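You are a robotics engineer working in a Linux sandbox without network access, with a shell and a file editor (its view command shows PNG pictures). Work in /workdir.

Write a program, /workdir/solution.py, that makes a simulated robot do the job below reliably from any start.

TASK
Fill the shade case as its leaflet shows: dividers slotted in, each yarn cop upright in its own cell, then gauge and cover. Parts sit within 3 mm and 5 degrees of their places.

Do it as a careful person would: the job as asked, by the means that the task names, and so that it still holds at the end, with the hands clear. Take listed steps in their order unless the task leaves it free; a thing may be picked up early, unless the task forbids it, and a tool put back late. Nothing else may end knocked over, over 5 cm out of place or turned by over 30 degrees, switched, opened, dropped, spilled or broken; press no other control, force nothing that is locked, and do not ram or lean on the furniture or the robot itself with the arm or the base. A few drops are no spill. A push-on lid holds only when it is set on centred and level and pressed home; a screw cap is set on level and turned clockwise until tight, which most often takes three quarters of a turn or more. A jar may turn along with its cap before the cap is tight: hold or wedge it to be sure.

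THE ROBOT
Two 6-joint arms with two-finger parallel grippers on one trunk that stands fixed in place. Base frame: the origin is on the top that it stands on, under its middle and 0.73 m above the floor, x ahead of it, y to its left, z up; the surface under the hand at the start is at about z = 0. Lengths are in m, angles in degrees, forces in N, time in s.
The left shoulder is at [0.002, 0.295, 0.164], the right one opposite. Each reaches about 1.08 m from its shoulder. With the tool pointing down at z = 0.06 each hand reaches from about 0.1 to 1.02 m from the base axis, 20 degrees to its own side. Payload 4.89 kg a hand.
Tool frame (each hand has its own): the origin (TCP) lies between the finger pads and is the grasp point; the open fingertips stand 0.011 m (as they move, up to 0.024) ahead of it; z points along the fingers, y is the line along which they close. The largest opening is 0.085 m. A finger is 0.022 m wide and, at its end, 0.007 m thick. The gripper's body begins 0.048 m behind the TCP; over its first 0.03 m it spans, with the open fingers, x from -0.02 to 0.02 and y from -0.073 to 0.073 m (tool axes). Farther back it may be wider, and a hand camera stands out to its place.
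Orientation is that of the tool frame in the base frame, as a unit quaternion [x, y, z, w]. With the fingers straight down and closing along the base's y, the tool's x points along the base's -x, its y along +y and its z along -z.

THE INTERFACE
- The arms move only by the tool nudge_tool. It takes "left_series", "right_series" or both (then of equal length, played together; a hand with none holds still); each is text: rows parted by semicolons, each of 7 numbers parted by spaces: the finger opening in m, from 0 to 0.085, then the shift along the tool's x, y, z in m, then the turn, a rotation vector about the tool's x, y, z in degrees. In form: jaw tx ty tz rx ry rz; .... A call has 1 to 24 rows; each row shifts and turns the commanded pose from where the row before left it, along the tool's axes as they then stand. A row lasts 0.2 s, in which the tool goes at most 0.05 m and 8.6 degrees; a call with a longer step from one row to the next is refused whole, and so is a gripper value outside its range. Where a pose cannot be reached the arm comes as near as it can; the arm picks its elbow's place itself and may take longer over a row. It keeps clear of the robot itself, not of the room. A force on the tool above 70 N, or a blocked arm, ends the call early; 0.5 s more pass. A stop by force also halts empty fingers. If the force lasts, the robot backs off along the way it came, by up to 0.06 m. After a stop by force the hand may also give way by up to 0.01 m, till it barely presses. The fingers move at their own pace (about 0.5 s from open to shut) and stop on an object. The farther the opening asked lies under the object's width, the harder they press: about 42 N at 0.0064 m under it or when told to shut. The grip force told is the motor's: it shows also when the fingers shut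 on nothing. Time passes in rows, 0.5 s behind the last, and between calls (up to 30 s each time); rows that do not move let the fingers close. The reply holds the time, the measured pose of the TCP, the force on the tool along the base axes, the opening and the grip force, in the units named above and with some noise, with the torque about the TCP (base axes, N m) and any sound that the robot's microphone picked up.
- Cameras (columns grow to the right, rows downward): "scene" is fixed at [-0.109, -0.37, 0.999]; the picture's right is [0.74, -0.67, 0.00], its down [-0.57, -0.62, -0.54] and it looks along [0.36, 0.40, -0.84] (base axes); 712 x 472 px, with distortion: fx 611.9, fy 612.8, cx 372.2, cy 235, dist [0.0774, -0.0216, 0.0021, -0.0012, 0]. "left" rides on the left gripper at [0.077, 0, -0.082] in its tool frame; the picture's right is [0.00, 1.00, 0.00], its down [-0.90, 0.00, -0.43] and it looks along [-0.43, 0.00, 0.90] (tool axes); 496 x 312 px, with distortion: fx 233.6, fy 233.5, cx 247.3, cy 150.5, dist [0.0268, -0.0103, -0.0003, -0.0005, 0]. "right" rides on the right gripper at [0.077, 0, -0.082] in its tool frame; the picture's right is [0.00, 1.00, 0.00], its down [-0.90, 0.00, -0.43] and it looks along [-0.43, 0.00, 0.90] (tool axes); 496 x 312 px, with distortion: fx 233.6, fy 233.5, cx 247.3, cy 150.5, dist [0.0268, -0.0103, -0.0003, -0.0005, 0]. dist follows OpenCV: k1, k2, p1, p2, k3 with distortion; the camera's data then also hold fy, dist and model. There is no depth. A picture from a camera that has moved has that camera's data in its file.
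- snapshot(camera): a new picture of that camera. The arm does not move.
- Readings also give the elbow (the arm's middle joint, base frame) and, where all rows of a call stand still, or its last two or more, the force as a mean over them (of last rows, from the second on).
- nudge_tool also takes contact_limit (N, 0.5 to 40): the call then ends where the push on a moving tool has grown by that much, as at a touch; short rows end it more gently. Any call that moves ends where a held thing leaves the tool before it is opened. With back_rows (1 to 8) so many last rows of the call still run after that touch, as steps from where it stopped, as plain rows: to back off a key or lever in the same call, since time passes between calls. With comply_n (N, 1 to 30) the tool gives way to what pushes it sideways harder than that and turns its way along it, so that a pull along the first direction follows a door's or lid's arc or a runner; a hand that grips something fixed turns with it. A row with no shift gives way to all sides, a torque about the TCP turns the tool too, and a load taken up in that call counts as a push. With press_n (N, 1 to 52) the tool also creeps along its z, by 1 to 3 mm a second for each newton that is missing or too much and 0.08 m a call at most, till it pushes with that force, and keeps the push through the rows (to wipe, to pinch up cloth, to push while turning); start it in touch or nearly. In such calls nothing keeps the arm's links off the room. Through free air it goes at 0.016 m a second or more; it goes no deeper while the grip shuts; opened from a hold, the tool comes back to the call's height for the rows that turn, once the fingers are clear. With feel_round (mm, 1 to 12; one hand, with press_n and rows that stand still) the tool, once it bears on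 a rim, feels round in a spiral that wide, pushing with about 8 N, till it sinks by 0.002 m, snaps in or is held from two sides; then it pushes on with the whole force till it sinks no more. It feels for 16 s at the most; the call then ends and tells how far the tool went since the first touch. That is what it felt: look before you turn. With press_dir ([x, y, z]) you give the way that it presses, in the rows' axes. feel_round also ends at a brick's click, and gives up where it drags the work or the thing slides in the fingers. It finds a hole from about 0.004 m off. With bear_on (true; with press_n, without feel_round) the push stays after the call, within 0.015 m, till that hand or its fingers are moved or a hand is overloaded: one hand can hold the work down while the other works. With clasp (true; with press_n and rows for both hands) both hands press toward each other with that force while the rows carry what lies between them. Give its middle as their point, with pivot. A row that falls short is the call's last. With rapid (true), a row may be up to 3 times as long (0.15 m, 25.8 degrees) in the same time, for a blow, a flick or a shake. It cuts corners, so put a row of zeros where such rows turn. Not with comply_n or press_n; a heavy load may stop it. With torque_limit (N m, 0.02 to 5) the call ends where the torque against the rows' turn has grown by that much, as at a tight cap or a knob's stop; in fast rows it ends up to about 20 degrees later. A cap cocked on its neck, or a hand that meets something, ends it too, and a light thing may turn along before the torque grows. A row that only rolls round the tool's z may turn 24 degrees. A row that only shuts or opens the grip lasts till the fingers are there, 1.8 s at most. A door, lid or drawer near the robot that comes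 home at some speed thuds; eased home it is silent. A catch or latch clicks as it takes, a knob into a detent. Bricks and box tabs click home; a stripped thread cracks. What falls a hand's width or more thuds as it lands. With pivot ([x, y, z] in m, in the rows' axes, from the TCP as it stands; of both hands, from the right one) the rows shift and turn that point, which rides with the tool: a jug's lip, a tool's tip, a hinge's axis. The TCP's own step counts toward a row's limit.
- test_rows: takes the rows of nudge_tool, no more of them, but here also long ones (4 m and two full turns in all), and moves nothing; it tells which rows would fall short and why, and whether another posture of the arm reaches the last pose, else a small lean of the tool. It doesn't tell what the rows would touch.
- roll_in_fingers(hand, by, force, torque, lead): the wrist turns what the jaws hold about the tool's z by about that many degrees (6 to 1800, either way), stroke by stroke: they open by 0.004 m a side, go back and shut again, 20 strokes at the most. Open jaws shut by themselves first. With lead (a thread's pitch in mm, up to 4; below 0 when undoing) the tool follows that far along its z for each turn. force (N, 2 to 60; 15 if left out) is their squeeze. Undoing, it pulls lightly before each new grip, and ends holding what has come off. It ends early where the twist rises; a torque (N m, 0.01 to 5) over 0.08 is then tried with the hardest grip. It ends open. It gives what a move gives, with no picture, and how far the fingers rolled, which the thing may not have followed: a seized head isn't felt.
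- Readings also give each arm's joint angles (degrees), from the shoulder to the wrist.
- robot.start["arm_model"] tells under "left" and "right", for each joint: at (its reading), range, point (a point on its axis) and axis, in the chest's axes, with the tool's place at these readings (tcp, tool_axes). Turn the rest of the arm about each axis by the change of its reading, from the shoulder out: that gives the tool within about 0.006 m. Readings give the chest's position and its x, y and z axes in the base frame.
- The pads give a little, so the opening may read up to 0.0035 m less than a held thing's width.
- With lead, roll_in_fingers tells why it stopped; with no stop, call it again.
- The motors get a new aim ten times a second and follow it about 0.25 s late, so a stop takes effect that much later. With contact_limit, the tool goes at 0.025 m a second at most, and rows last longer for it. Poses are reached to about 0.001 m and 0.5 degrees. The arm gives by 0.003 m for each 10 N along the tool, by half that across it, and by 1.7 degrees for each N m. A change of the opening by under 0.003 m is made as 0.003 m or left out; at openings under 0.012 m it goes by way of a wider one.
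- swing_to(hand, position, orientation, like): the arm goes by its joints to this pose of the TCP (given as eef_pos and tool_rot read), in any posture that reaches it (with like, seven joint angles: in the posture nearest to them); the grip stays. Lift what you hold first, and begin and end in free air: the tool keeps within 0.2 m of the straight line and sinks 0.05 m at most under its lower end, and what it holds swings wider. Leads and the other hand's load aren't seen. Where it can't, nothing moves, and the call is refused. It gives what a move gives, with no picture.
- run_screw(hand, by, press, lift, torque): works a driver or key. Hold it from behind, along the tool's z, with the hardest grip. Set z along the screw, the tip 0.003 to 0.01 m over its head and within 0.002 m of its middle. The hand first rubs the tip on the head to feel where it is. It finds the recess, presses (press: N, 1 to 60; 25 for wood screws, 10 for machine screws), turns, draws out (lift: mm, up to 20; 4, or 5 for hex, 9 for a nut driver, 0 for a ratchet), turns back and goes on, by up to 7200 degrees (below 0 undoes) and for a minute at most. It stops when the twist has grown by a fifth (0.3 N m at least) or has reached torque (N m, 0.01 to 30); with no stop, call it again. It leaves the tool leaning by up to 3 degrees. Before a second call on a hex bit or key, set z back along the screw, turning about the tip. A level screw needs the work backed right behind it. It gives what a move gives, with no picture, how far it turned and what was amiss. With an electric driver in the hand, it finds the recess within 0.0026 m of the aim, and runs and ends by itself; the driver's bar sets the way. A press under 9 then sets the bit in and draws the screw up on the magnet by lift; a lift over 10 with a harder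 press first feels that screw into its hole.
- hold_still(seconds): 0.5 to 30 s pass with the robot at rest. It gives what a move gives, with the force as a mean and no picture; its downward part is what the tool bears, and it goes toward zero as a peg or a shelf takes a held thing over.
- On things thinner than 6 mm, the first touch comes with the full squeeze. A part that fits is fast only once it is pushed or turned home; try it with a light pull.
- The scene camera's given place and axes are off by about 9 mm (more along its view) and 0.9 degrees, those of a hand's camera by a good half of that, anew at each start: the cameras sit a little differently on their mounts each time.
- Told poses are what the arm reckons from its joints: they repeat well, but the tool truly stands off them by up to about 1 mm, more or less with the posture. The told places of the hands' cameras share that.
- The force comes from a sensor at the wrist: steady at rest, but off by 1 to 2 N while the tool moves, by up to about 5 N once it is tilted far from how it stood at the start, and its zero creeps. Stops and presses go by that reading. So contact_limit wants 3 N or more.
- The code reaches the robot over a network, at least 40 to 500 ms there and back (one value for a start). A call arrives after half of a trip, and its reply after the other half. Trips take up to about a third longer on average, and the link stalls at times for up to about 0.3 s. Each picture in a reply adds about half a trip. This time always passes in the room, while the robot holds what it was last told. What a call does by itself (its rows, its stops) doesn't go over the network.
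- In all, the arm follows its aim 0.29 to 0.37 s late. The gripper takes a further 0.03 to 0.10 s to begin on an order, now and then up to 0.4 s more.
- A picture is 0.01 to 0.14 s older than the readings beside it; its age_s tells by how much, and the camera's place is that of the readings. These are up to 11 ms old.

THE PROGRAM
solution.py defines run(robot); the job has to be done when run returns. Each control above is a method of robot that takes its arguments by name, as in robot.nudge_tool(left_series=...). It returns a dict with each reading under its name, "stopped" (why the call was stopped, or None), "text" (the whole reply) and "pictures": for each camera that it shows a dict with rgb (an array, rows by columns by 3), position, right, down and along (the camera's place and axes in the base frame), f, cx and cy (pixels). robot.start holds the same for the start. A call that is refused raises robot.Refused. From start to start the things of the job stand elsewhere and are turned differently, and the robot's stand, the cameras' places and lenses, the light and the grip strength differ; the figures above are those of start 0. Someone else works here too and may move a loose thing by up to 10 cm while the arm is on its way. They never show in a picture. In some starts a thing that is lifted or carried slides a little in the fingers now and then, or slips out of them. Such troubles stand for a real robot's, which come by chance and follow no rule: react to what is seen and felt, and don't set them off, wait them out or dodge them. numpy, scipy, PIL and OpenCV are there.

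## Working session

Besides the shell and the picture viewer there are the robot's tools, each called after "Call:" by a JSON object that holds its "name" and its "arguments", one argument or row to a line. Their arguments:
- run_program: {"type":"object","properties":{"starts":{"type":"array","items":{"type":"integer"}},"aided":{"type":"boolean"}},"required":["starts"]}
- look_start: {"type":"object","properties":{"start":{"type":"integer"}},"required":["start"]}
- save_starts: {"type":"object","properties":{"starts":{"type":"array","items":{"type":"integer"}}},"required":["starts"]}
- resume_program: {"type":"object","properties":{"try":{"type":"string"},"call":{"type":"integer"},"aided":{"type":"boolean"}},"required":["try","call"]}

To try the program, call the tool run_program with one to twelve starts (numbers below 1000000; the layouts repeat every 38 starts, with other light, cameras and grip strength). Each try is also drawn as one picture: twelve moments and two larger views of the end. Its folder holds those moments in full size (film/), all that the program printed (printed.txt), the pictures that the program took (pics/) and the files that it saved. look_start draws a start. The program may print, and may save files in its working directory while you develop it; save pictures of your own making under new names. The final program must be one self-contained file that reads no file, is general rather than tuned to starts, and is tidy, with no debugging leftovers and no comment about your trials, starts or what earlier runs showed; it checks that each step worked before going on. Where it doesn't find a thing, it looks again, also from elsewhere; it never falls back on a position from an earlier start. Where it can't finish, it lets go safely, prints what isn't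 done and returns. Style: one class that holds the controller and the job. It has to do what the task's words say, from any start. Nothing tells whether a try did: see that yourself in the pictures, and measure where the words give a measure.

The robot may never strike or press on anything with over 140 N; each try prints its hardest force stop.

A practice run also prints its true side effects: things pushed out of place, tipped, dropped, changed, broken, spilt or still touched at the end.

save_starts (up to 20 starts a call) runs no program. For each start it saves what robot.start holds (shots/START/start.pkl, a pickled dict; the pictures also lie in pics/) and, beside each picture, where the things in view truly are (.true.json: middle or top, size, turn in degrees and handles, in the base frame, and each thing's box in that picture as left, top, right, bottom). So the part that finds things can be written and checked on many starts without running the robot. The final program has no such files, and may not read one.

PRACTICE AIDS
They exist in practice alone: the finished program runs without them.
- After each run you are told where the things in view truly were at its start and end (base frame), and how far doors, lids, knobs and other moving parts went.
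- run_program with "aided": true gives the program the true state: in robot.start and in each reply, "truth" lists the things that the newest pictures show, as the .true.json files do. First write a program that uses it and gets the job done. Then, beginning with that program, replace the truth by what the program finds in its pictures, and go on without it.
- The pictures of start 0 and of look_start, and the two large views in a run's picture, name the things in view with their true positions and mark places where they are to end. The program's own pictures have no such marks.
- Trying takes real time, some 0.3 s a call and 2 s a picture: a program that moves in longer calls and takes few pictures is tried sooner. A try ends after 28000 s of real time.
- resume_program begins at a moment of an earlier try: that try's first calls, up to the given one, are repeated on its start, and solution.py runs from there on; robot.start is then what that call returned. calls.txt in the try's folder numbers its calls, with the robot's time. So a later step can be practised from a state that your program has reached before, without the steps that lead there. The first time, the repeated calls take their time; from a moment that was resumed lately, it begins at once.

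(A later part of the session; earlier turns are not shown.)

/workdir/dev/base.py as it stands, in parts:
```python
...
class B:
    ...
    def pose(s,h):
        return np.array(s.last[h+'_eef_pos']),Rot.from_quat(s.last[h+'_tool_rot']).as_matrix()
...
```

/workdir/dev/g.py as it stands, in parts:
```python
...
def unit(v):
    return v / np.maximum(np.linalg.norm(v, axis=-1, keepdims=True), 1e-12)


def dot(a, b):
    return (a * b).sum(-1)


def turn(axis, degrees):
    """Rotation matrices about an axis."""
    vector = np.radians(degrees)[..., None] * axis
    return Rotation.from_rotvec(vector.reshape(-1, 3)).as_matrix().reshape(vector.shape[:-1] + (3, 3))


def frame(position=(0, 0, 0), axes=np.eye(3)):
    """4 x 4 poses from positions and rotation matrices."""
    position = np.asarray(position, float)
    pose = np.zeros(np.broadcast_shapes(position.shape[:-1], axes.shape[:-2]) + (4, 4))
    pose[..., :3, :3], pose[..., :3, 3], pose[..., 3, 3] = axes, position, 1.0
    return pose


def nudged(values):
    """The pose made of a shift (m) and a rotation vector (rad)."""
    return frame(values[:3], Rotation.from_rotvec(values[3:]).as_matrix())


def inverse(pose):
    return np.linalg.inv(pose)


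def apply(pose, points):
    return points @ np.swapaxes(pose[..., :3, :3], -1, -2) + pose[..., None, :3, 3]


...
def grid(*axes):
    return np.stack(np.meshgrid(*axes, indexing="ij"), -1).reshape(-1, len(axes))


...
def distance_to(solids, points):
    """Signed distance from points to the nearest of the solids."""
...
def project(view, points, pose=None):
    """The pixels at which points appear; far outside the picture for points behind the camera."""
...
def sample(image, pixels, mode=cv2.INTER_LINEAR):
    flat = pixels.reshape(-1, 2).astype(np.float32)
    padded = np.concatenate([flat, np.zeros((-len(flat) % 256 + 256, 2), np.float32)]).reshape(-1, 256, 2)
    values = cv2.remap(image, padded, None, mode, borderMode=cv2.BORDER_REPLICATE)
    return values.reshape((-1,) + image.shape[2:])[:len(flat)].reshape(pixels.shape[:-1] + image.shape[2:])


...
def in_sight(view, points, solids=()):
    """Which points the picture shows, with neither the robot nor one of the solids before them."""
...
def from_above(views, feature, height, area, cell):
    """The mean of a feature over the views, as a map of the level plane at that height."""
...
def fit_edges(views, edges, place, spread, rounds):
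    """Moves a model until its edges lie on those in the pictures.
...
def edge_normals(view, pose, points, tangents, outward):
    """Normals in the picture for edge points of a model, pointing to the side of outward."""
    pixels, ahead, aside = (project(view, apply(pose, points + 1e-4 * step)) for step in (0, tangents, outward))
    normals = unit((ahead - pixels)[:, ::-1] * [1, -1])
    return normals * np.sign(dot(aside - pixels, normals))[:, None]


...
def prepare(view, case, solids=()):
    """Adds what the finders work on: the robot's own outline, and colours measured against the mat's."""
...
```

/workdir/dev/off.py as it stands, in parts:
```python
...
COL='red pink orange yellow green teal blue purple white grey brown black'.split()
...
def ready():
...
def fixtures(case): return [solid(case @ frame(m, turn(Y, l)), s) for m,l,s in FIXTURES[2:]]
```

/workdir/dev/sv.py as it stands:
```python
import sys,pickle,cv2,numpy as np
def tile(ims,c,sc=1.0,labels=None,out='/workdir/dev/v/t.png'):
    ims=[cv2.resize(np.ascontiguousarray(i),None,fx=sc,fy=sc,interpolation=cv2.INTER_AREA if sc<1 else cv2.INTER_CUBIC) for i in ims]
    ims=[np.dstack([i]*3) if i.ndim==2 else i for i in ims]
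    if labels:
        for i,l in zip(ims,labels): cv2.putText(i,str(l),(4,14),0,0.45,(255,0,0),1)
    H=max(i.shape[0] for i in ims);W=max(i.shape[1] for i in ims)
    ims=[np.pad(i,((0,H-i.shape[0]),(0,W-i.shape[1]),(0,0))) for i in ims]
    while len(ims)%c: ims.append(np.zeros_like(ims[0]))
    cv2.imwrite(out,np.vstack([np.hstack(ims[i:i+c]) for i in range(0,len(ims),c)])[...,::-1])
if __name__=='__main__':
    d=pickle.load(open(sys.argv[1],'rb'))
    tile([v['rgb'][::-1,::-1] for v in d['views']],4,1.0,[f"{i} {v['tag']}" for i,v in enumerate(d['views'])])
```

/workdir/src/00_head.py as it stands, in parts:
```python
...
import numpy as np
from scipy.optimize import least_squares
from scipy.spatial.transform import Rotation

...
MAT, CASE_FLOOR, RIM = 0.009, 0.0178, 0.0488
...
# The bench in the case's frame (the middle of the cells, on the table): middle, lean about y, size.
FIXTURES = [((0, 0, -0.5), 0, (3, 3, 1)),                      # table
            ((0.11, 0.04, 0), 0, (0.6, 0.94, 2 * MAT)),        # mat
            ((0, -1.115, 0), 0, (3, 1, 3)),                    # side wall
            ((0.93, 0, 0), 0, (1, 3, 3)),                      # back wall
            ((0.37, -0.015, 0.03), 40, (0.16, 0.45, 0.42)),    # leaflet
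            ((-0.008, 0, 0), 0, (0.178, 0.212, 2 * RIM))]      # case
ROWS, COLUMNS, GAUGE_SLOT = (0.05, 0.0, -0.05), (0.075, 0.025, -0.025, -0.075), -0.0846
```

View /workdir/dev/v/t.png

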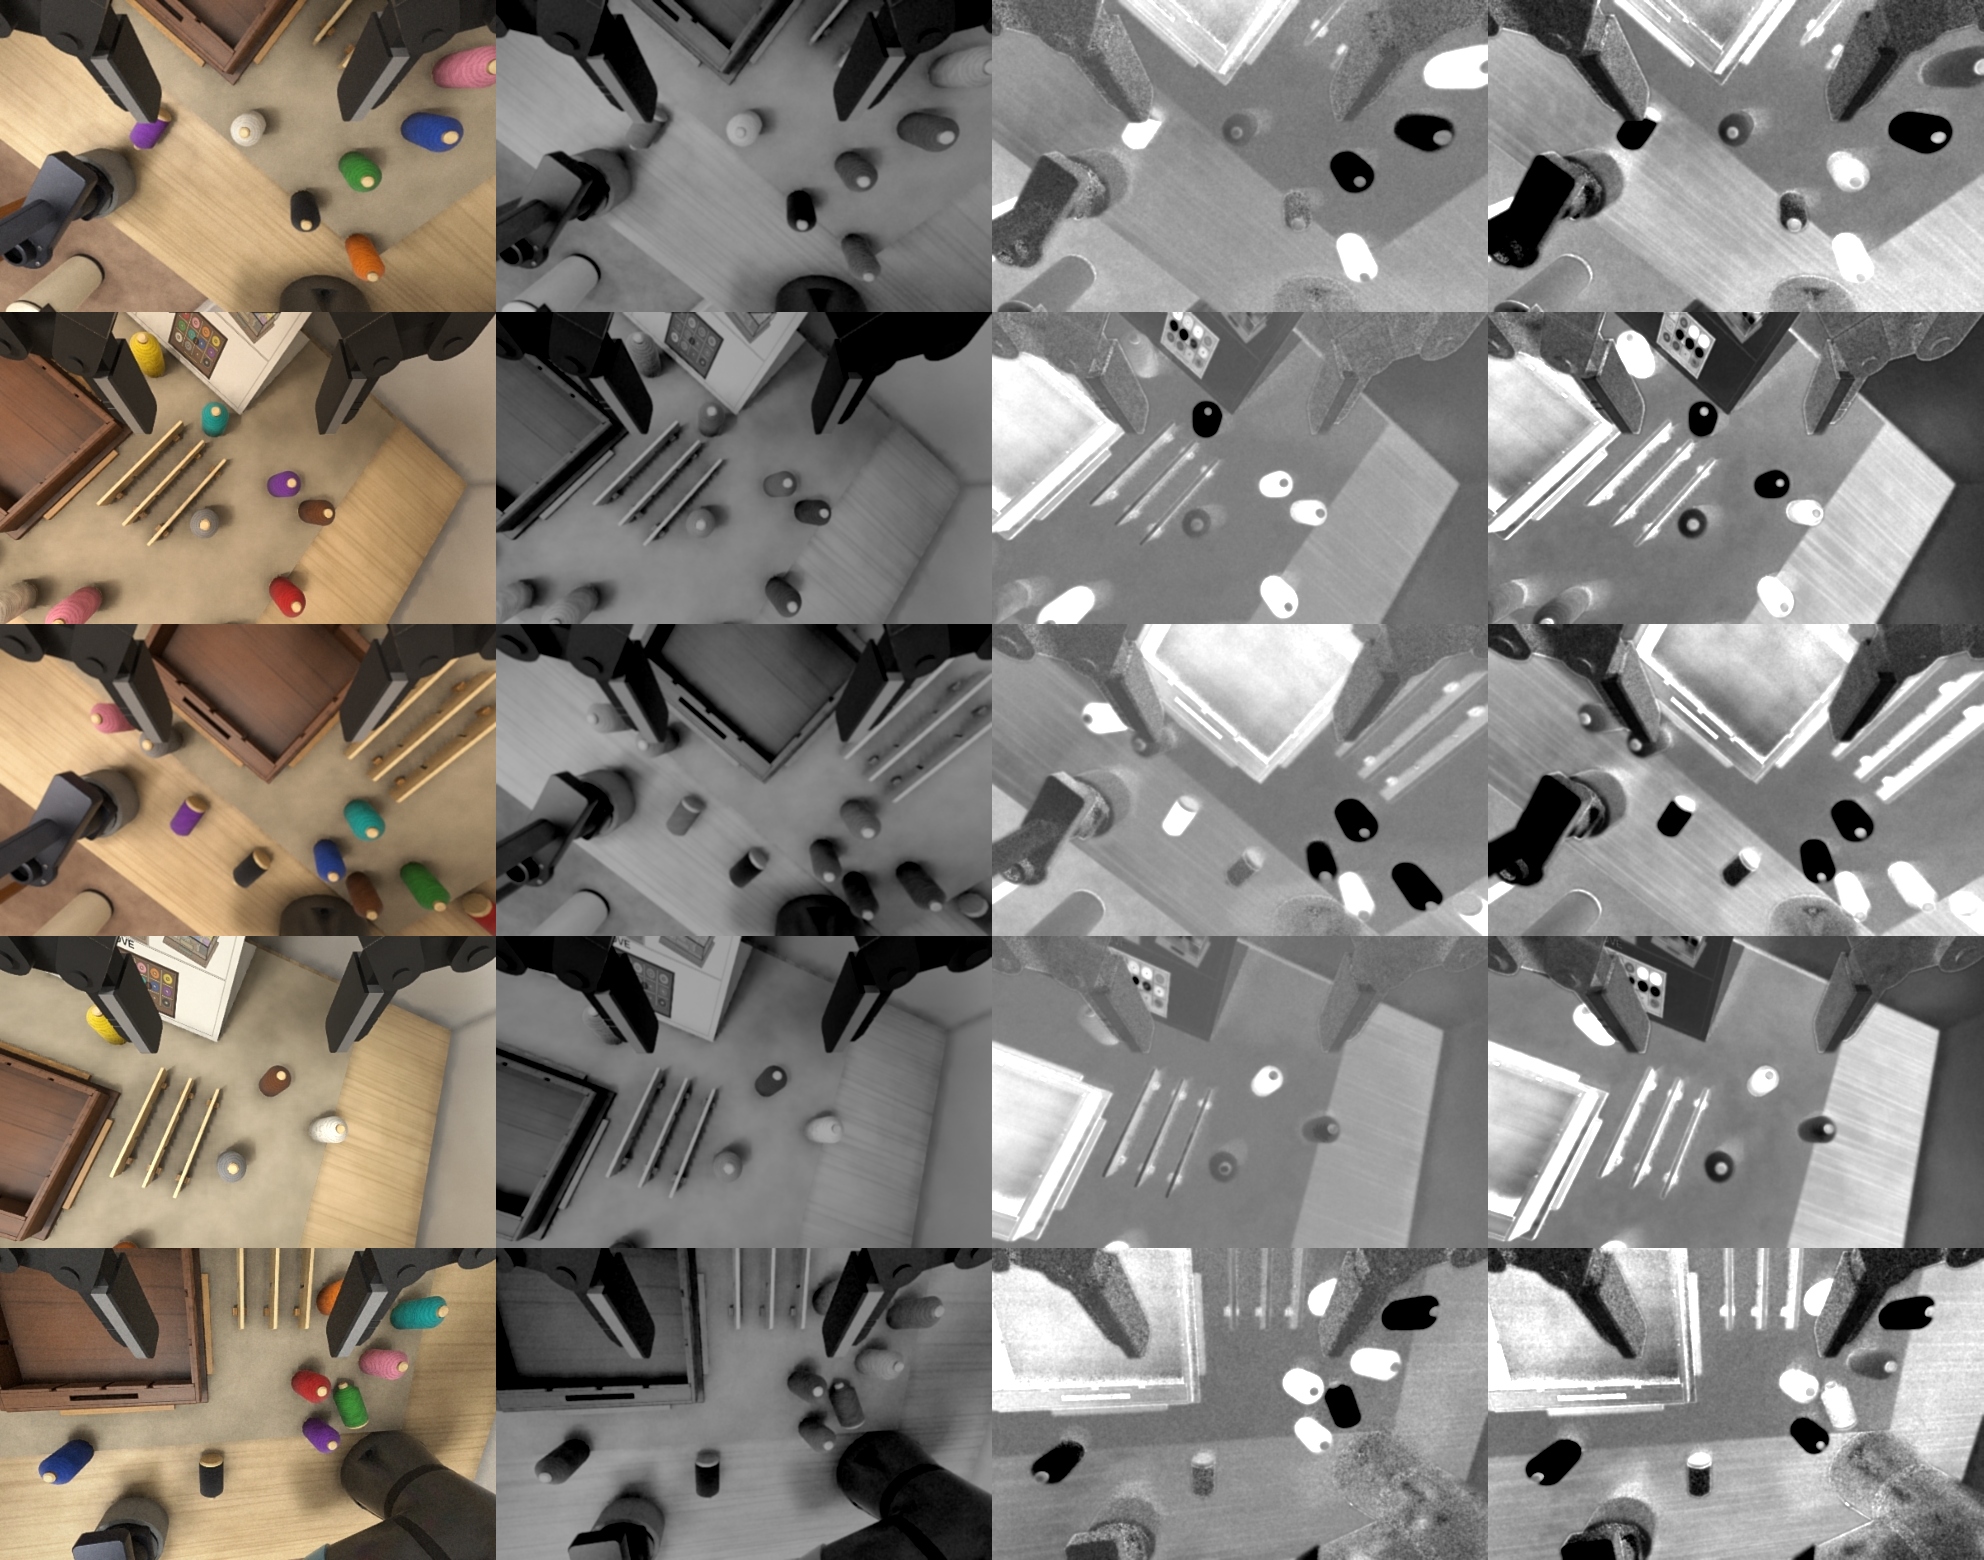

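```bash
cd /workdir/dev && cat > t_map.py <<'E'
from off import *
D=ready(); ims=[]
for k in (0,1,10):
    d=D[k]; C=d['C']
    for v in d['views']: prepare(v,d['case'],fixtures(d['case']))
    xs,ys=np.arange(-.4,.5,.0015),np.arange(-.66,.66,.0015)
    P=apply(d['case'],grid(xs,ys,[0.008])).reshape(len(xs),len(ys),3)
    st=[]
    for v in d['views']:
        ok=in_sight(v,P); im=sample(v.rgb,project(v,P))/v.reference*130; im[~ok]=np.nan; st.append(im)
    im=np.uint8(np.clip(np.nan_to_num(np.nanmedian(st,0)),0,255)).copy()
    for x in np.arange(-.4,.5,.1): i=int(round((x+.4)/.0015)); im[i,::6]=(0,0,255)
    for y in np.arange(-.6,.66,.1): i=int(round((y+.66)/.0015)); im[::6,i]=(0,0,255)
    im=im[::-1,::-1].copy()
    for x in np.arange(-.3,.5,.1): cv2.putText(im,f'{x:.1f}',(2,int(len(xs)-(x+.4)/.0015)),0,.4,(255,0,0))
    for y in np.arange(-.6,.66,.1): cv2.putText(im,f'{y:.1f}',(int(len(ys)-(y+.66)/.0015),12),0,.4,(255,0,0))
    ims.append(im)
tile(ims[:2],2,1.1)
E
python t_map.py 2>&1 | grep -v -i warn
```

```text
  im=np.uint8(np.clip(np.nan_to_num(np.nanmedian(st,0)),0,255)).copy()
```

View /workdir/dev/v/t.png

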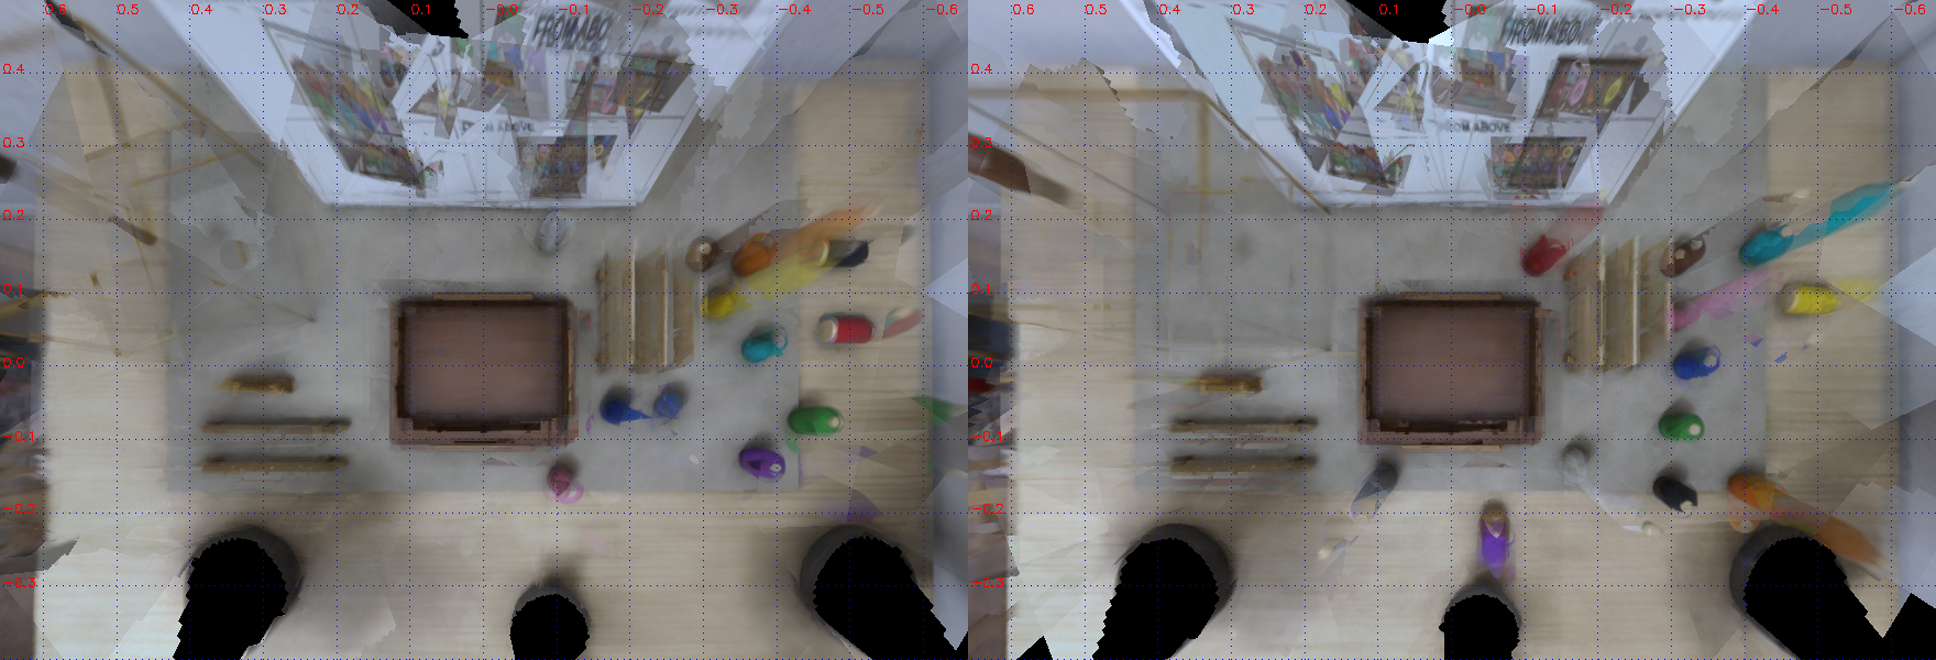

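```bash
cd /workdir/dev && cat > t_leaf.py <<'E'
from off import *
from cam import load_start
D=ready(); ims=[]
for k,i in ((1,10),(1,6),(1,17),(0,0),(0,13),(3,3)):
    d=D[k]; v=d['views'][i]; im=v.rgb.copy()
    for lean,col in ((15,(255,0,0)),(25,(0,255,0)),(35,(0,0,255))):
        up=turn(Y,lean)@Z
        for s in (1,-1):
            P=apply(d['case'],np.array([.216,s*.21,.009])+np.linspace(0,.3,16)[:,None]*up)
            for p in project(v,P): cv2.circle(im,tuple(np.int32(p)),1,col,-1)
    ims.append(im[::-1,::-1])
tile(ims,3,1.3)
E
python t_leaf.py
```

```text
(no output)
```

View /workdir/dev/v/t.png

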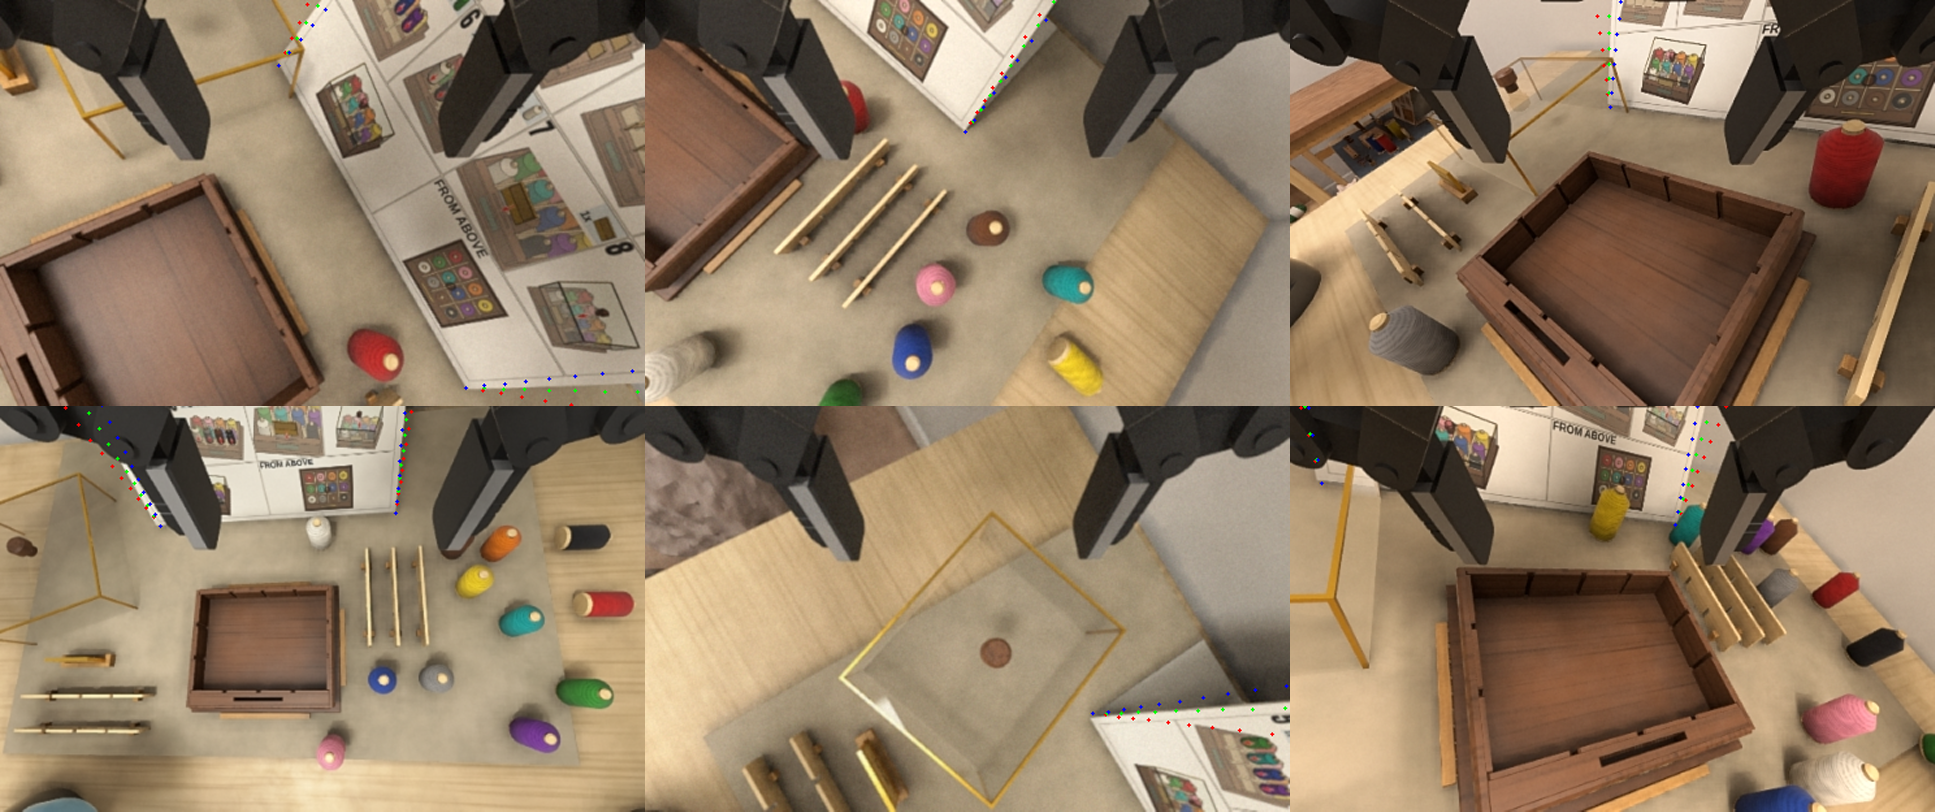

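```bash
cd /workdir && python - <<'E'
import re
s=open('src/00_head.py').read()
a=s.index('FIXTURES = ['); b=s.index('ROWS, COLUMNS')
s=s[:a]+'''FIXTURES = [((0, 0, -0.5), 0, (3, 3, 1)),                      # table
            ((0.12, 0, 0), 0, (0.58, 0.86, 2 * MAT)),          # mat
            ((0, -1.11, 0), 0, (3, 1, 3)),                     # side wall
            ((0.91, 0, 0), 0, (1, 3, 3)),                      # back wall
            ((0.367, 0, 0.112), 30, (0.16, 0.425, 0.33)),      # leaflet
            ((-0.007, 0, 0), 0, (0.22, 0.27, 0.04)),           # the case's plinth and its stops
            ((-0.008, 0, 0), 0, (0.178, 0.212, 2 * RIM))]      # case
'''+s[b:]
s=s.replace("from scipy.optimize import least_squares\n","")
s+='''
# The leaflet's order, row by row from the back left, with each yarn's tones against the mat (see tones).
YARNS = {"red": (-0.76, 0.96, 0.41), "pink": (-0.11, 0.38, -0.08), "orange": (-0.48, 0.49, 1.0),
         "yellow": (-0.37, 0.06, 1.16), "green": (-0.71, -0.63, 0.23), "teal": (-0.53, -1.06, -0.65),
         "blue": (-0.83, -0.3, -0.87), "purple": (-0.5, 0.45, -0.64), "white": (0.16, -0.04, -0.11),
         "grey": (-0.29, -0.05, -0.14), "brown": (-0.79, 0.28, 0.3), "black": (-1.06, -0.02, -0.13)}
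BACKGROUNDS = {"mat": (0, 0, 0), "shade": (-0.4, 0.02, 0.05), "table": (0.12, 0.04, 0.11), "wood": (-0.15, 0.08, 0.3),
               "case": (-0.35, 0.17, 0.1)}
'''
open('src/00_head.py','w').write(s)
E
cat > src/35_cops.py <<'E'


# ---------------------------------------------------------------- the cops

def rings(profile, count):
    """Points and normals on a body of revolution, for rings given as (radius, height over the foot, normal's lean)."""
    spins = turn(Z, np.arange(count) * 360 / count)
    return (np.concatenate([spins @ (radius * X + (height - 0.0345) * Z) for radius, height, _ in profile]),
            np.concatenate([spins @ turn(Y, -lean) @ X for _, _, lean in profile]))


YARN_HULL = rings([(0.0178, 0.004, 0), (0.0178, 0.054, 0), (0.0068, 0.065, 0)], 36)[0]
YARN_SKIN = rings([(0.0175, height, 0) for height in (0.009, 0.022, 0.036, 0.05)] + [(0.012, 0.059, 45)], 10)
WOOD_SKIN = rings([(0.012, 0, -90), (0.003, 0.069, 90)], 4)
AROUND_COP = rings([(0.022, height, 0) for height in (0.01, 0.03, 0.05)]
                   + [(0.017, 0.064, 45), (0.014, 0.067, 70), (0.018, -0.002, -45), (0.012, -0.002, -85)], 12)


def likeness(view, colour):
    """For each pixel, how likely it shows yarn of that colour."""
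    if not hasattr(view, "likeness"):
        smooth, chances = cv2.GaussianBlur(view.tones, (0, 0), 0.7), {}
        for name, tone in {**YARNS, **BACKGROUNDS}.items():
            light, red, yellow = np.moveaxis(smooth - np.float32(tone), -1, 0)
            width = float(0.04 + 0.2 * np.hypot(tone[1], tone[2]))
            misfit = np.maximum(light / 0.25, -light / 0.45) ** 2 + (red ** 2 + yellow ** 2) / width ** 2
            chances[name] = (1 + misfit / 8) ** -5 / width
        total = sum(chances.values()) + 0.01
        pale = chances["white"] + chances["grey"]
        view.likeness = {name: chance / total for name, chance in {**chances, "white": pale, "grey": pale}.items()}
    return view.likeness[colour]


def cop_scores(views, colour, poses, solids=()):
    """How well the pictures bear out a cop at each pose (0 to 1), and how many pictures' worth of it they show."""
    total, worth = 0.0, 0.0
    for view in views:
        if not in_sight(view, poses[:, :3, 3]).any():
            continue
        eye = unit(apply(inverse(poses), view.pose[None, :3, 3])[:, 0])
        image, means = likeness(view, colour), []
        for points, normals in (YARN_SKIN, WOOD_SKIN, AROUND_COP):
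            facing = eye @ normals.T
            weights = np.maximum(0.3 - np.abs(facing), 0) if points is AROUND_COP[0] else np.maximum(facing - 0.1, 0)
            spots, used = apply(poses, points), weights > 0
            values, seen = np.zeros(used.shape), np.zeros(used.shape)
            values[used], seen[used] = sample(image, project(view, spots[used])), weights[used] * in_sight(view, spots[used], solids)
            means.append((dot(values, seen) / (seen.sum(1) + 1e-9), seen.sum(1) / (weights.sum(1) + 1e-9)))
        (yarn, share), (wood, _), (around, _) = means
        total, worth = total + share * (yarn - 0.15 * wood - around), worth + share
    return total / (worth + 0.3) + np.zeros(len(poses)), worth


def ground(case, points):
    """The height of what a thing stands on at these points."""
    x, y = np.moveaxis(apply(inverse(case), points), -1, 0)[:2]
    return np.where((abs(x) < 0.075) & (abs(y) < 0.1), CASE_FLOOR, MAT * ((x > -0.17) & (abs(y) < 0.43)))


def resting(case, places):
    """Poses of cops at rest, from rows of x, y, yaw and whether they lie."""
    x, y, yaw, lying = places.T
    height = ground(case, np.stack([x, y, 0 * x], 1)) + np.where(lying, 0.018, 0.0345)
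    return frame(np.stack([x, y, height], 1), turn(Z, yaw) @ turn(Y, 90 * lying))


def find_cops(views, colour, case, area, solids, count=1):
    """The likeliest poses of a cop within an area, standing or lying, as (score, pose)."""
    plan = from_above(views, lambda view: likeness(view, colour), 0.032, area, 0.004)
    blobs = cv2.GaussianBlur(plan.values, (0, 0), 2) - cv2.GaussianBlur(plan.values, (0, 0), 9)
    blobs[distance_to(solids, plan.points) < 0.008] = 0
    random, found = np.random.default_rng(0), []
    for _ in range(count):
        seed = plan.points[np.unravel_index(blobs.argmax(), blobs.shape)]
        if blobs.max() < 0.08:
            break
        blobs[np.linalg.norm(plan.points - seed, axis=-1) < 0.04] = 0
        options = []
        for yaws, lying in (([0], 0), (np.arange(0, 180, 15), 1), (np.arange(180, 360, 15), 1)):
            best = grid([seed[0]], [seed[1]], yaws, [lying])
            for spread in (0.01, 0.005, 0.0025, 0.0012):
                trials = best[np.arange(48) % len(best)] + random.normal(0, [spread, spread, 2000 * spread * lying, 0], (48, 4))
                trials = np.r_[best, trials]
                scores = cop_scores(views, colour, resting(case, trials))[0]
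                best = trials[np.argsort(-scores)[:4]]
            options.append((scores.max(), resting(case, best[:1])[0]))
        found.append(max(options, key=lambda option: option[0]))
    return sorted(found, key=lambda option: -option[0])


def cop_edges(view, pose, colour, solids=()):
    """The outline of a cop's yarn in this view, and the rim of its wooden tip."""
    direction = np.multiply(YARNS[colour], (0.25, 1, 1))
    image = view.tones @ np.float32(direction / (direction @ YARNS[colour]))
    pixels = project(view, apply(pose, YARN_HULL))
    loop = cv2.convexHull(pixels.astype(np.float32), returnPoints=False)[:, 0]
    loop = np.r_[loop, loop[0]]
    runs = np.diff(pixels[loop], axis=0)
    lengths = np.r_[0, np.cumsum(np.linalg.norm(runs, axis=1))]
    marks = (np.arange(56) + 0.5) / 56 * lengths[-1]
    points = np.stack([np.interp(marks, lengths, column) for column in YARN_HULL[loop].T], 1)
    normals = unit(runs[np.searchsorted(lengths, marks) - 1][:, ::-1] * [1, -1])
    seen = in_sight(view, apply(pose, points), solids)
    tip, outward = rings([(0.0066, 0.069, 0)], 16)
    eye = unit(apply(inverse(pose), view.pose[None, :3, 3]) - tip)
    shown = in_sight(view, apply(pose, tip), solids) & (eye[:, 2] > 0.75)
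    tip, outward = tip[shown], outward[shown]
    return [(image, 0.06, points[seen], normals[seen]),
            (-image, 0.06, tip, edge_normals(view, pose, tip, np.cross(Z, outward), outward))]


def fit_cop(views, colour, pose, spread, solids=()):
    """Refines a cop's pose on its edges. spread is for a shift along the base's axes and a turn about the cop's own."""
    def place(values, view):
        return frame(values[:3]) @ pose @ nudged(np.r_[0, 0, 0, values[3:5], 0]), view.pose

    values, met = fit_edges(views, lambda view, at: cop_edges(view, at, colour, solids), place, spread, ((0, 5), (0, 3), (0, 2)))
    return place(values, views[0])[0], met


def lightness(views, pose):
    """How light a cop's yarn is against the bench round it."""
    levels = []
    for view in views:
        skin = apply(pose, YARN_SKIN[0])
        skin = skin[(dot(YARN_SKIN[1] @ pose[:3, :3].T, unit(view.pose[:3, 3] - skin)) > 0.3) & in_sight(view, skin)]
        bench = pose[:3, 3] * [1, 1, 0] + turn(Z, np.arange(0, 360, 15)) @ (0.04 * X) + MAT * Z
        bench = bench[in_sight(view, bench)]
        if len(skin) > 8 and len(bench) > 8:
            levels.append(np.percentile(sample(view.tones, project(view, skin))[:, 0], 80)
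                          - np.percentile(sample(view.tones, project(view, bench))[:, 0], 70))
    return np.median(levels) if levels else np.nan
E
cat > dev/t_cop.py <<'E'
from off import *
D=ready(); t0=time.time(); LL={}
for d in D[:int(sys.argv[1])]:
    V=[v for v in d['views'] if v.tag in('find','cop')]; sol=fixtures(d['case']); C=d['C']
    for v in V: prepare(v,d['case'],sol)
    out=[]
    for c in COL:
        F=find_cops(V,c,d['case'],(0.03,C[0]+.3,C[1]-.6,C[1]+.35),sol,3 if c in('white','grey') else 2)
        t=d['T'].get(c)
        if t: F2=sorted(F,key=lambda f:np.linalg.norm(f[1][:3,3]-t['centre'])) if c in('white','grey') else F
        else: F2=F
        if not F: out.append(f'{c} NONE'); continue
        s,p=F2[0]; q,met=fit_cop(V,c,p,[.004,.004,.001,.03,.03],sol)
        e=(q[:3,3]-t['centre'])*1e3 if t else np.zeros(3); e0=(p[:3,3]-t['centre'])*1e3 if t else np.zeros(3)
        LL.setdefault(c,[]).append((lightness(V,q),s,met,F[-1][0] if len(F)>(2 if c in('white','grey') else 1) else 0,np.linalg.norm(e0),np.linalg.norm(e)))
        if np.linalg.norm(e)>2.5 or s<.5 or met<.6 or (t and (t['tilt']>45)!=(q[2,2]<.7)): out.append(f"{c} s{s:.2f} m{met:.2f} e{e} e0{e0} {'lie' if q[2,2]<.7 else 'up'}")
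    print(d['n'],out)
print(time.time()-t0)
for c,L in LL.items(): L=np.array(L); print(f'{c:7s}',*[np.nanpercentile(L[:,k],[0,50,100]) for k in range(6)])
E
cd dev && python t_cop.py 16
```

```text
0 ['white s0.36 m0.13 e[ -13.56 -530.    -26.03] e0[ -11.1  -529.82  -26.  ] lie', 'grey s0.42 m0.00 e[ 197.37 -373.56  -26.  ] e0[ 197.37 -373.56  -26.  ] lie', 'brown s0.48 m1.00 e[ 0.14  0.2  -0.03] e0[-0.98 -0.29 -0.5 ] up']
2 ['white s0.43 m0.43 e[-151.93 -456.46  -25.99] e0[-152.25 -455.25  -26.  ] lie', 'grey s0.43 m0.00 e[-132.25 -707.25  -26.  ] e0[-132.25 -707.25  -26.  ] lie', 'brown s0.45 m0.96 e[ 0.79  0.27 -0.92] e0[-0.29  1.47 -0.5 ] up']
5 ['grey s0.65 m0.28 e[ 183.24 -200.32   -0.06] e0[ 181.96 -201.54   -0.5 ] up', 'black s0.47 m0.87 e[0. 0. 0.] e0[0. 0. 0.] up']
6 ['red s0.71 m0.81 e[-0.36 -3.19 -6.91] e0[ 0.36 -5.44 -9.5 ] up', 'green s0.71 m0.47 e[ -2.06  -7.43 -19.69] e0[ -1.04  -6.73 -20.  ] lie', 'white s0.67 m0.73 e[ 207.07 -109.65   -0.78] e0[ 206.34 -111.04   -0.5 ] up']
12 ['red s0.69 m0.55 e[ 2.74 -0.79 -0.73] e0[ 4.13 -1.98 -0.5 ] up', 'green s0.74 m0.59 e[ 1.26 -0.68 -0.75] e0[ 2.79 -1.67 -0.5 ] up', 'teal s0.66 m0.58 e[ 0.81 -0.61  0.22] e0[ 2.04 -1.38 -0.5 ] up', 'blue s0.70 m0.52 e[ 0.95 -1.97 -0.83] e0[ 0.45 -2.45 -0.5 ] up', 'purple s0.71 m0.57 e[ 0.86 -1.11  0.59] e0[ 1.8  -2.82 -0.5 ] up', 'grey s0.73 m0.47 e[ 1.47  0.64 -0.09] e0[ 2.11 -0.2   0.  ] lie', 'black s0.45 m0.76 e[ 0.29 -1.79 -1.67] e0[ 0.94 -2.52 -0.5 ] up']
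13 ['red s0.73 m0.59 e[-0.95 -0.21 -0.71] e0[-0.56  0.33  0.  ] lie', 'grey s0.67 m0.30 e[ 247.96 -381.3    -0.38] e0[ 246.19 -384.63   -0.5 ] up', 'black s0.39 m0.54 e[ 1.52  0.66 -0.29] e0[1.85 1.75 0.  ] lie']
14 ['yellow s0.58 m0.84 e[-1.22 -1.72 -1.67] e0[-1.57 -2.74 -0.5 ] up', 'green s0.86 m0.78 e[-2.49 -0.85 -1.89] e0[-2.77 -1.51 -0.5 ] up', 'teal s0.77 m0.47 e[-2.59 -0.18 -0.57] e0[-3.12  0.15  0.  ] lie', 'purple s0.82 m0.52 e[-1.86  0.72  0.09] e0[-2.9   1.49  0.  ] lie', 'white s0.62 m0.71 e[ 1.63 -1.58 -1.23] e0[ 0.72 -1.18 -0.5 ] up', 'grey s0.62 m0.44 e[298.5   25.22  -0.37] e0[297.72  24.82  -0.5 ] up', 'brown s0.54 m0.63 e[-3.06  0.95 -0.53] e0[-1.76  1.05  0.  ] lie']
19 ['brown s0.49 m0.65 e[-0.39  1.26 -0.22] e0[1.4  0.75 0.  ] lie']
20 ['grey s0.71 m0.45 e[  92.05 -116.92   -0.59] e0[  93.92 -119.79   -0.5 ] up']
21 ['white s0.59 m0.67 e[242.01 150.35  -0.15] e0[241.83 151.51  -0.5 ] up', 'brown s0.60 m0.80 e[1.02 2.87 0.08] e0[2.89 2.67 0.  ] lie']
23 ['white s0.71 m0.78 e[-0.21 -4.78 -8.65] e0[-1.3  -6.58 -9.5 ] up']
28 []
29 ['grey s0.74 m0.52 e[ -16.8  -167.46  -25.91] e0[ -17.07 -168.9   -26.  ] lie', 'brown s0.53 m0.78 e[-0.37  2.77 -0.06] e0[0.87 0.94 0.  ] lie']
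32 ['grey s0.60 m0.44 e[-112.76 -111.18   -0.82] e0[-113.56 -111.66   -0.5 ] up']
35 ['grey s0.63 m0.38 e[ 135.19 -190.45   -0.25] e0[ 133.27 -191.95   -0.5 ] up']
36 ['pink s0.50 m0.90 e[-1.94  1.51 -0.52] e0[-1.93  2.51 -0.5 ] up', 'grey s0.60 m0.35 e[ 178.43 -245.49   -0.18] e0[ 177.64 -247.14   -0.5 ] up', 'brown s0.58 m0.71 e[ 2.24 -0.9  -0.92] e0[2.35 0.02 0.  ] lie', 'black s0.60 m0.59 e[0. 0. 0.] e0[0. 0. 0.] lie']
30.286213636398315
red     [-0.67 -0.56 -0.42] [0.66 0.73 0.82] [0.55 0.84 0.94] [0.   0.   0.54] [ 0.65  1.5  10.95] [0.42 1.52 7.62]
pink    [-0.16  0.05  0.23] [0.5  0.72 0.83] [0.67 0.82 0.94] [0.   0.   0.11] [0.59 1.53 3.21] [0.18 0.88 2.51]
orange  [-0.46 -0.36 -0.29] [0.53 0.59 0.66] [0.66 0.85 1.  ] [0.13 0.16 0.19] [0.53 1.5  2.97] [0.46 1.27 2.1 ]
yellow  [-0.23 -0.17 -0.07] [0.58 0.61 0.7 ] [0.6  0.88 0.97] [0.11 0.15 0.25] [0.62 1.26 3.45] [0.29 1.6  2.69]
green   [-0.67 -0.52 -0.4 ] [0.71 0.81 0.89] [0.47 0.84 0.94] [0.  0.  0.8] [ 0.66  1.5  21.13] [ 0.35  1.5  21.14]
teal    [-0.45 -0.34 -0.28] [0.66 0.74 0.81] [0.47 0.83 0.94] [0.   0.   0.74] [0.99 2.15 4.19] [0.55 1.14 2.66]
blue    [-0.78 -0.53 -0.34] [0.64 0.71 0.78] [0.52 0.85 0.93] [0. 0. 0.] [0.63 1.47 3.77] [0.54 1.06 2.34]
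purple  [-0.47 -0.34 -0.27] [0.71 0.78 0.85] [0.52 0.82 0.95] [0.   0.   0.78] [0.98 2.14 3.38] [0.78 1.29 2.42]
white   [-0.14  0.32  0.41] [0.36 0.62 0.74] [0.13 0.79 0.9 ] [0.28 0.29 0.47] [  0.63   1.82 530.57] [  0.17   1.3  530.81]
grey    [-0.13  0.23  0.4 ] [0.42 0.64 0.74] [0.   0.45 0.96] [0.28 0.29 0.47] [  0.99 165.5  719.97] [  0.54 164.32 719.97]
brown   [-0.71 -0.64 -0.53] [0.45 0.56 0.64] [0.61 0.82 1.  ] [0.15 0.28 0.6 ] [0.55 1.63 3.93] [0.24 1.45 3.25]
black   [-1.19 -0.96 -0.75] [0.39 0.55 0.6 ] [0.54 0.82 0.96] [0.   0.   0.36] [0.   0.   3.44] [0.   0.   2.47]
```

```bash
cd /workdir/dev && cat > t_ev2.py <<'E'
from off import *
D=ready(); ims=[]
for k in (0,2,5):
    d=D[k]; V=[v for v in d['views'] if v.tag in('find','cop')]; sol=fixtures(d['case']); C=d['C']
    for v in V: prepare(v,d['case'],sol)
    ims.append(V[1].rgb[::-1,::-1]); ims.append(np.uint8(255*np.dstack([likeness(V[1],c) for c in ('brown','grey','black')]))[::-1,::-1])
    ims.append(V[3].rgb[::-1,::-1]); ims.append(np.uint8(255*np.dstack([likeness(V[3],c) for c in ('brown','grey','black')]))[::-1,::-1])
    for n in (6,23): 
        pass
for d in D:
    for c,t in d['T'].items():
        p=np.array(t['centre'])-d['C']
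        if abs(p[0]+.17)<.012 or abs(p[1]+.43)<.012: print(d['n'],c,p*1e3,t['tilt'])
tile(ims,4)
E
python t_ev2.py
```

```text
0 green [ -75.6 -429.    44. ] 0
2 orange [-160.6 -392.    44. ] 0
5 pink [-164.6   42.    44. ] 0
6 red [  51.4 -428.    44. ] 0
12 brown [  10.4 -429.    44. ] 0
12 black [-168.6  -87.    44. ] 0
13 pink [-165.6   95.    44. ] 0
14 grey [-167.6 -112.    44. ] 0
19 brown [-175.6 -491.    18. ] 90
19 purple [-158.6 -254.    44. ] 0
20 blue [-168.6   38.    44. ] 0
20 purple [-162.6  -48.    44. ] 0
23 blue [-166.6   59.    44. ] 0
23 white [  89.4 -427.    44. ] 0
28 green [-142.6 -426.    44. ] 0
28 blue [-165.6  -63.    44. ] 0
28 orange [-161.6   45.    44. ] 0
29 blue [-162.6   -7.    44. ] 0
35 red [ -62.6 -421.    44. ] 0
36 red [-165.6 -397.    44. ] 0
36 grey [-168.6  -36.    44. ] 0
```

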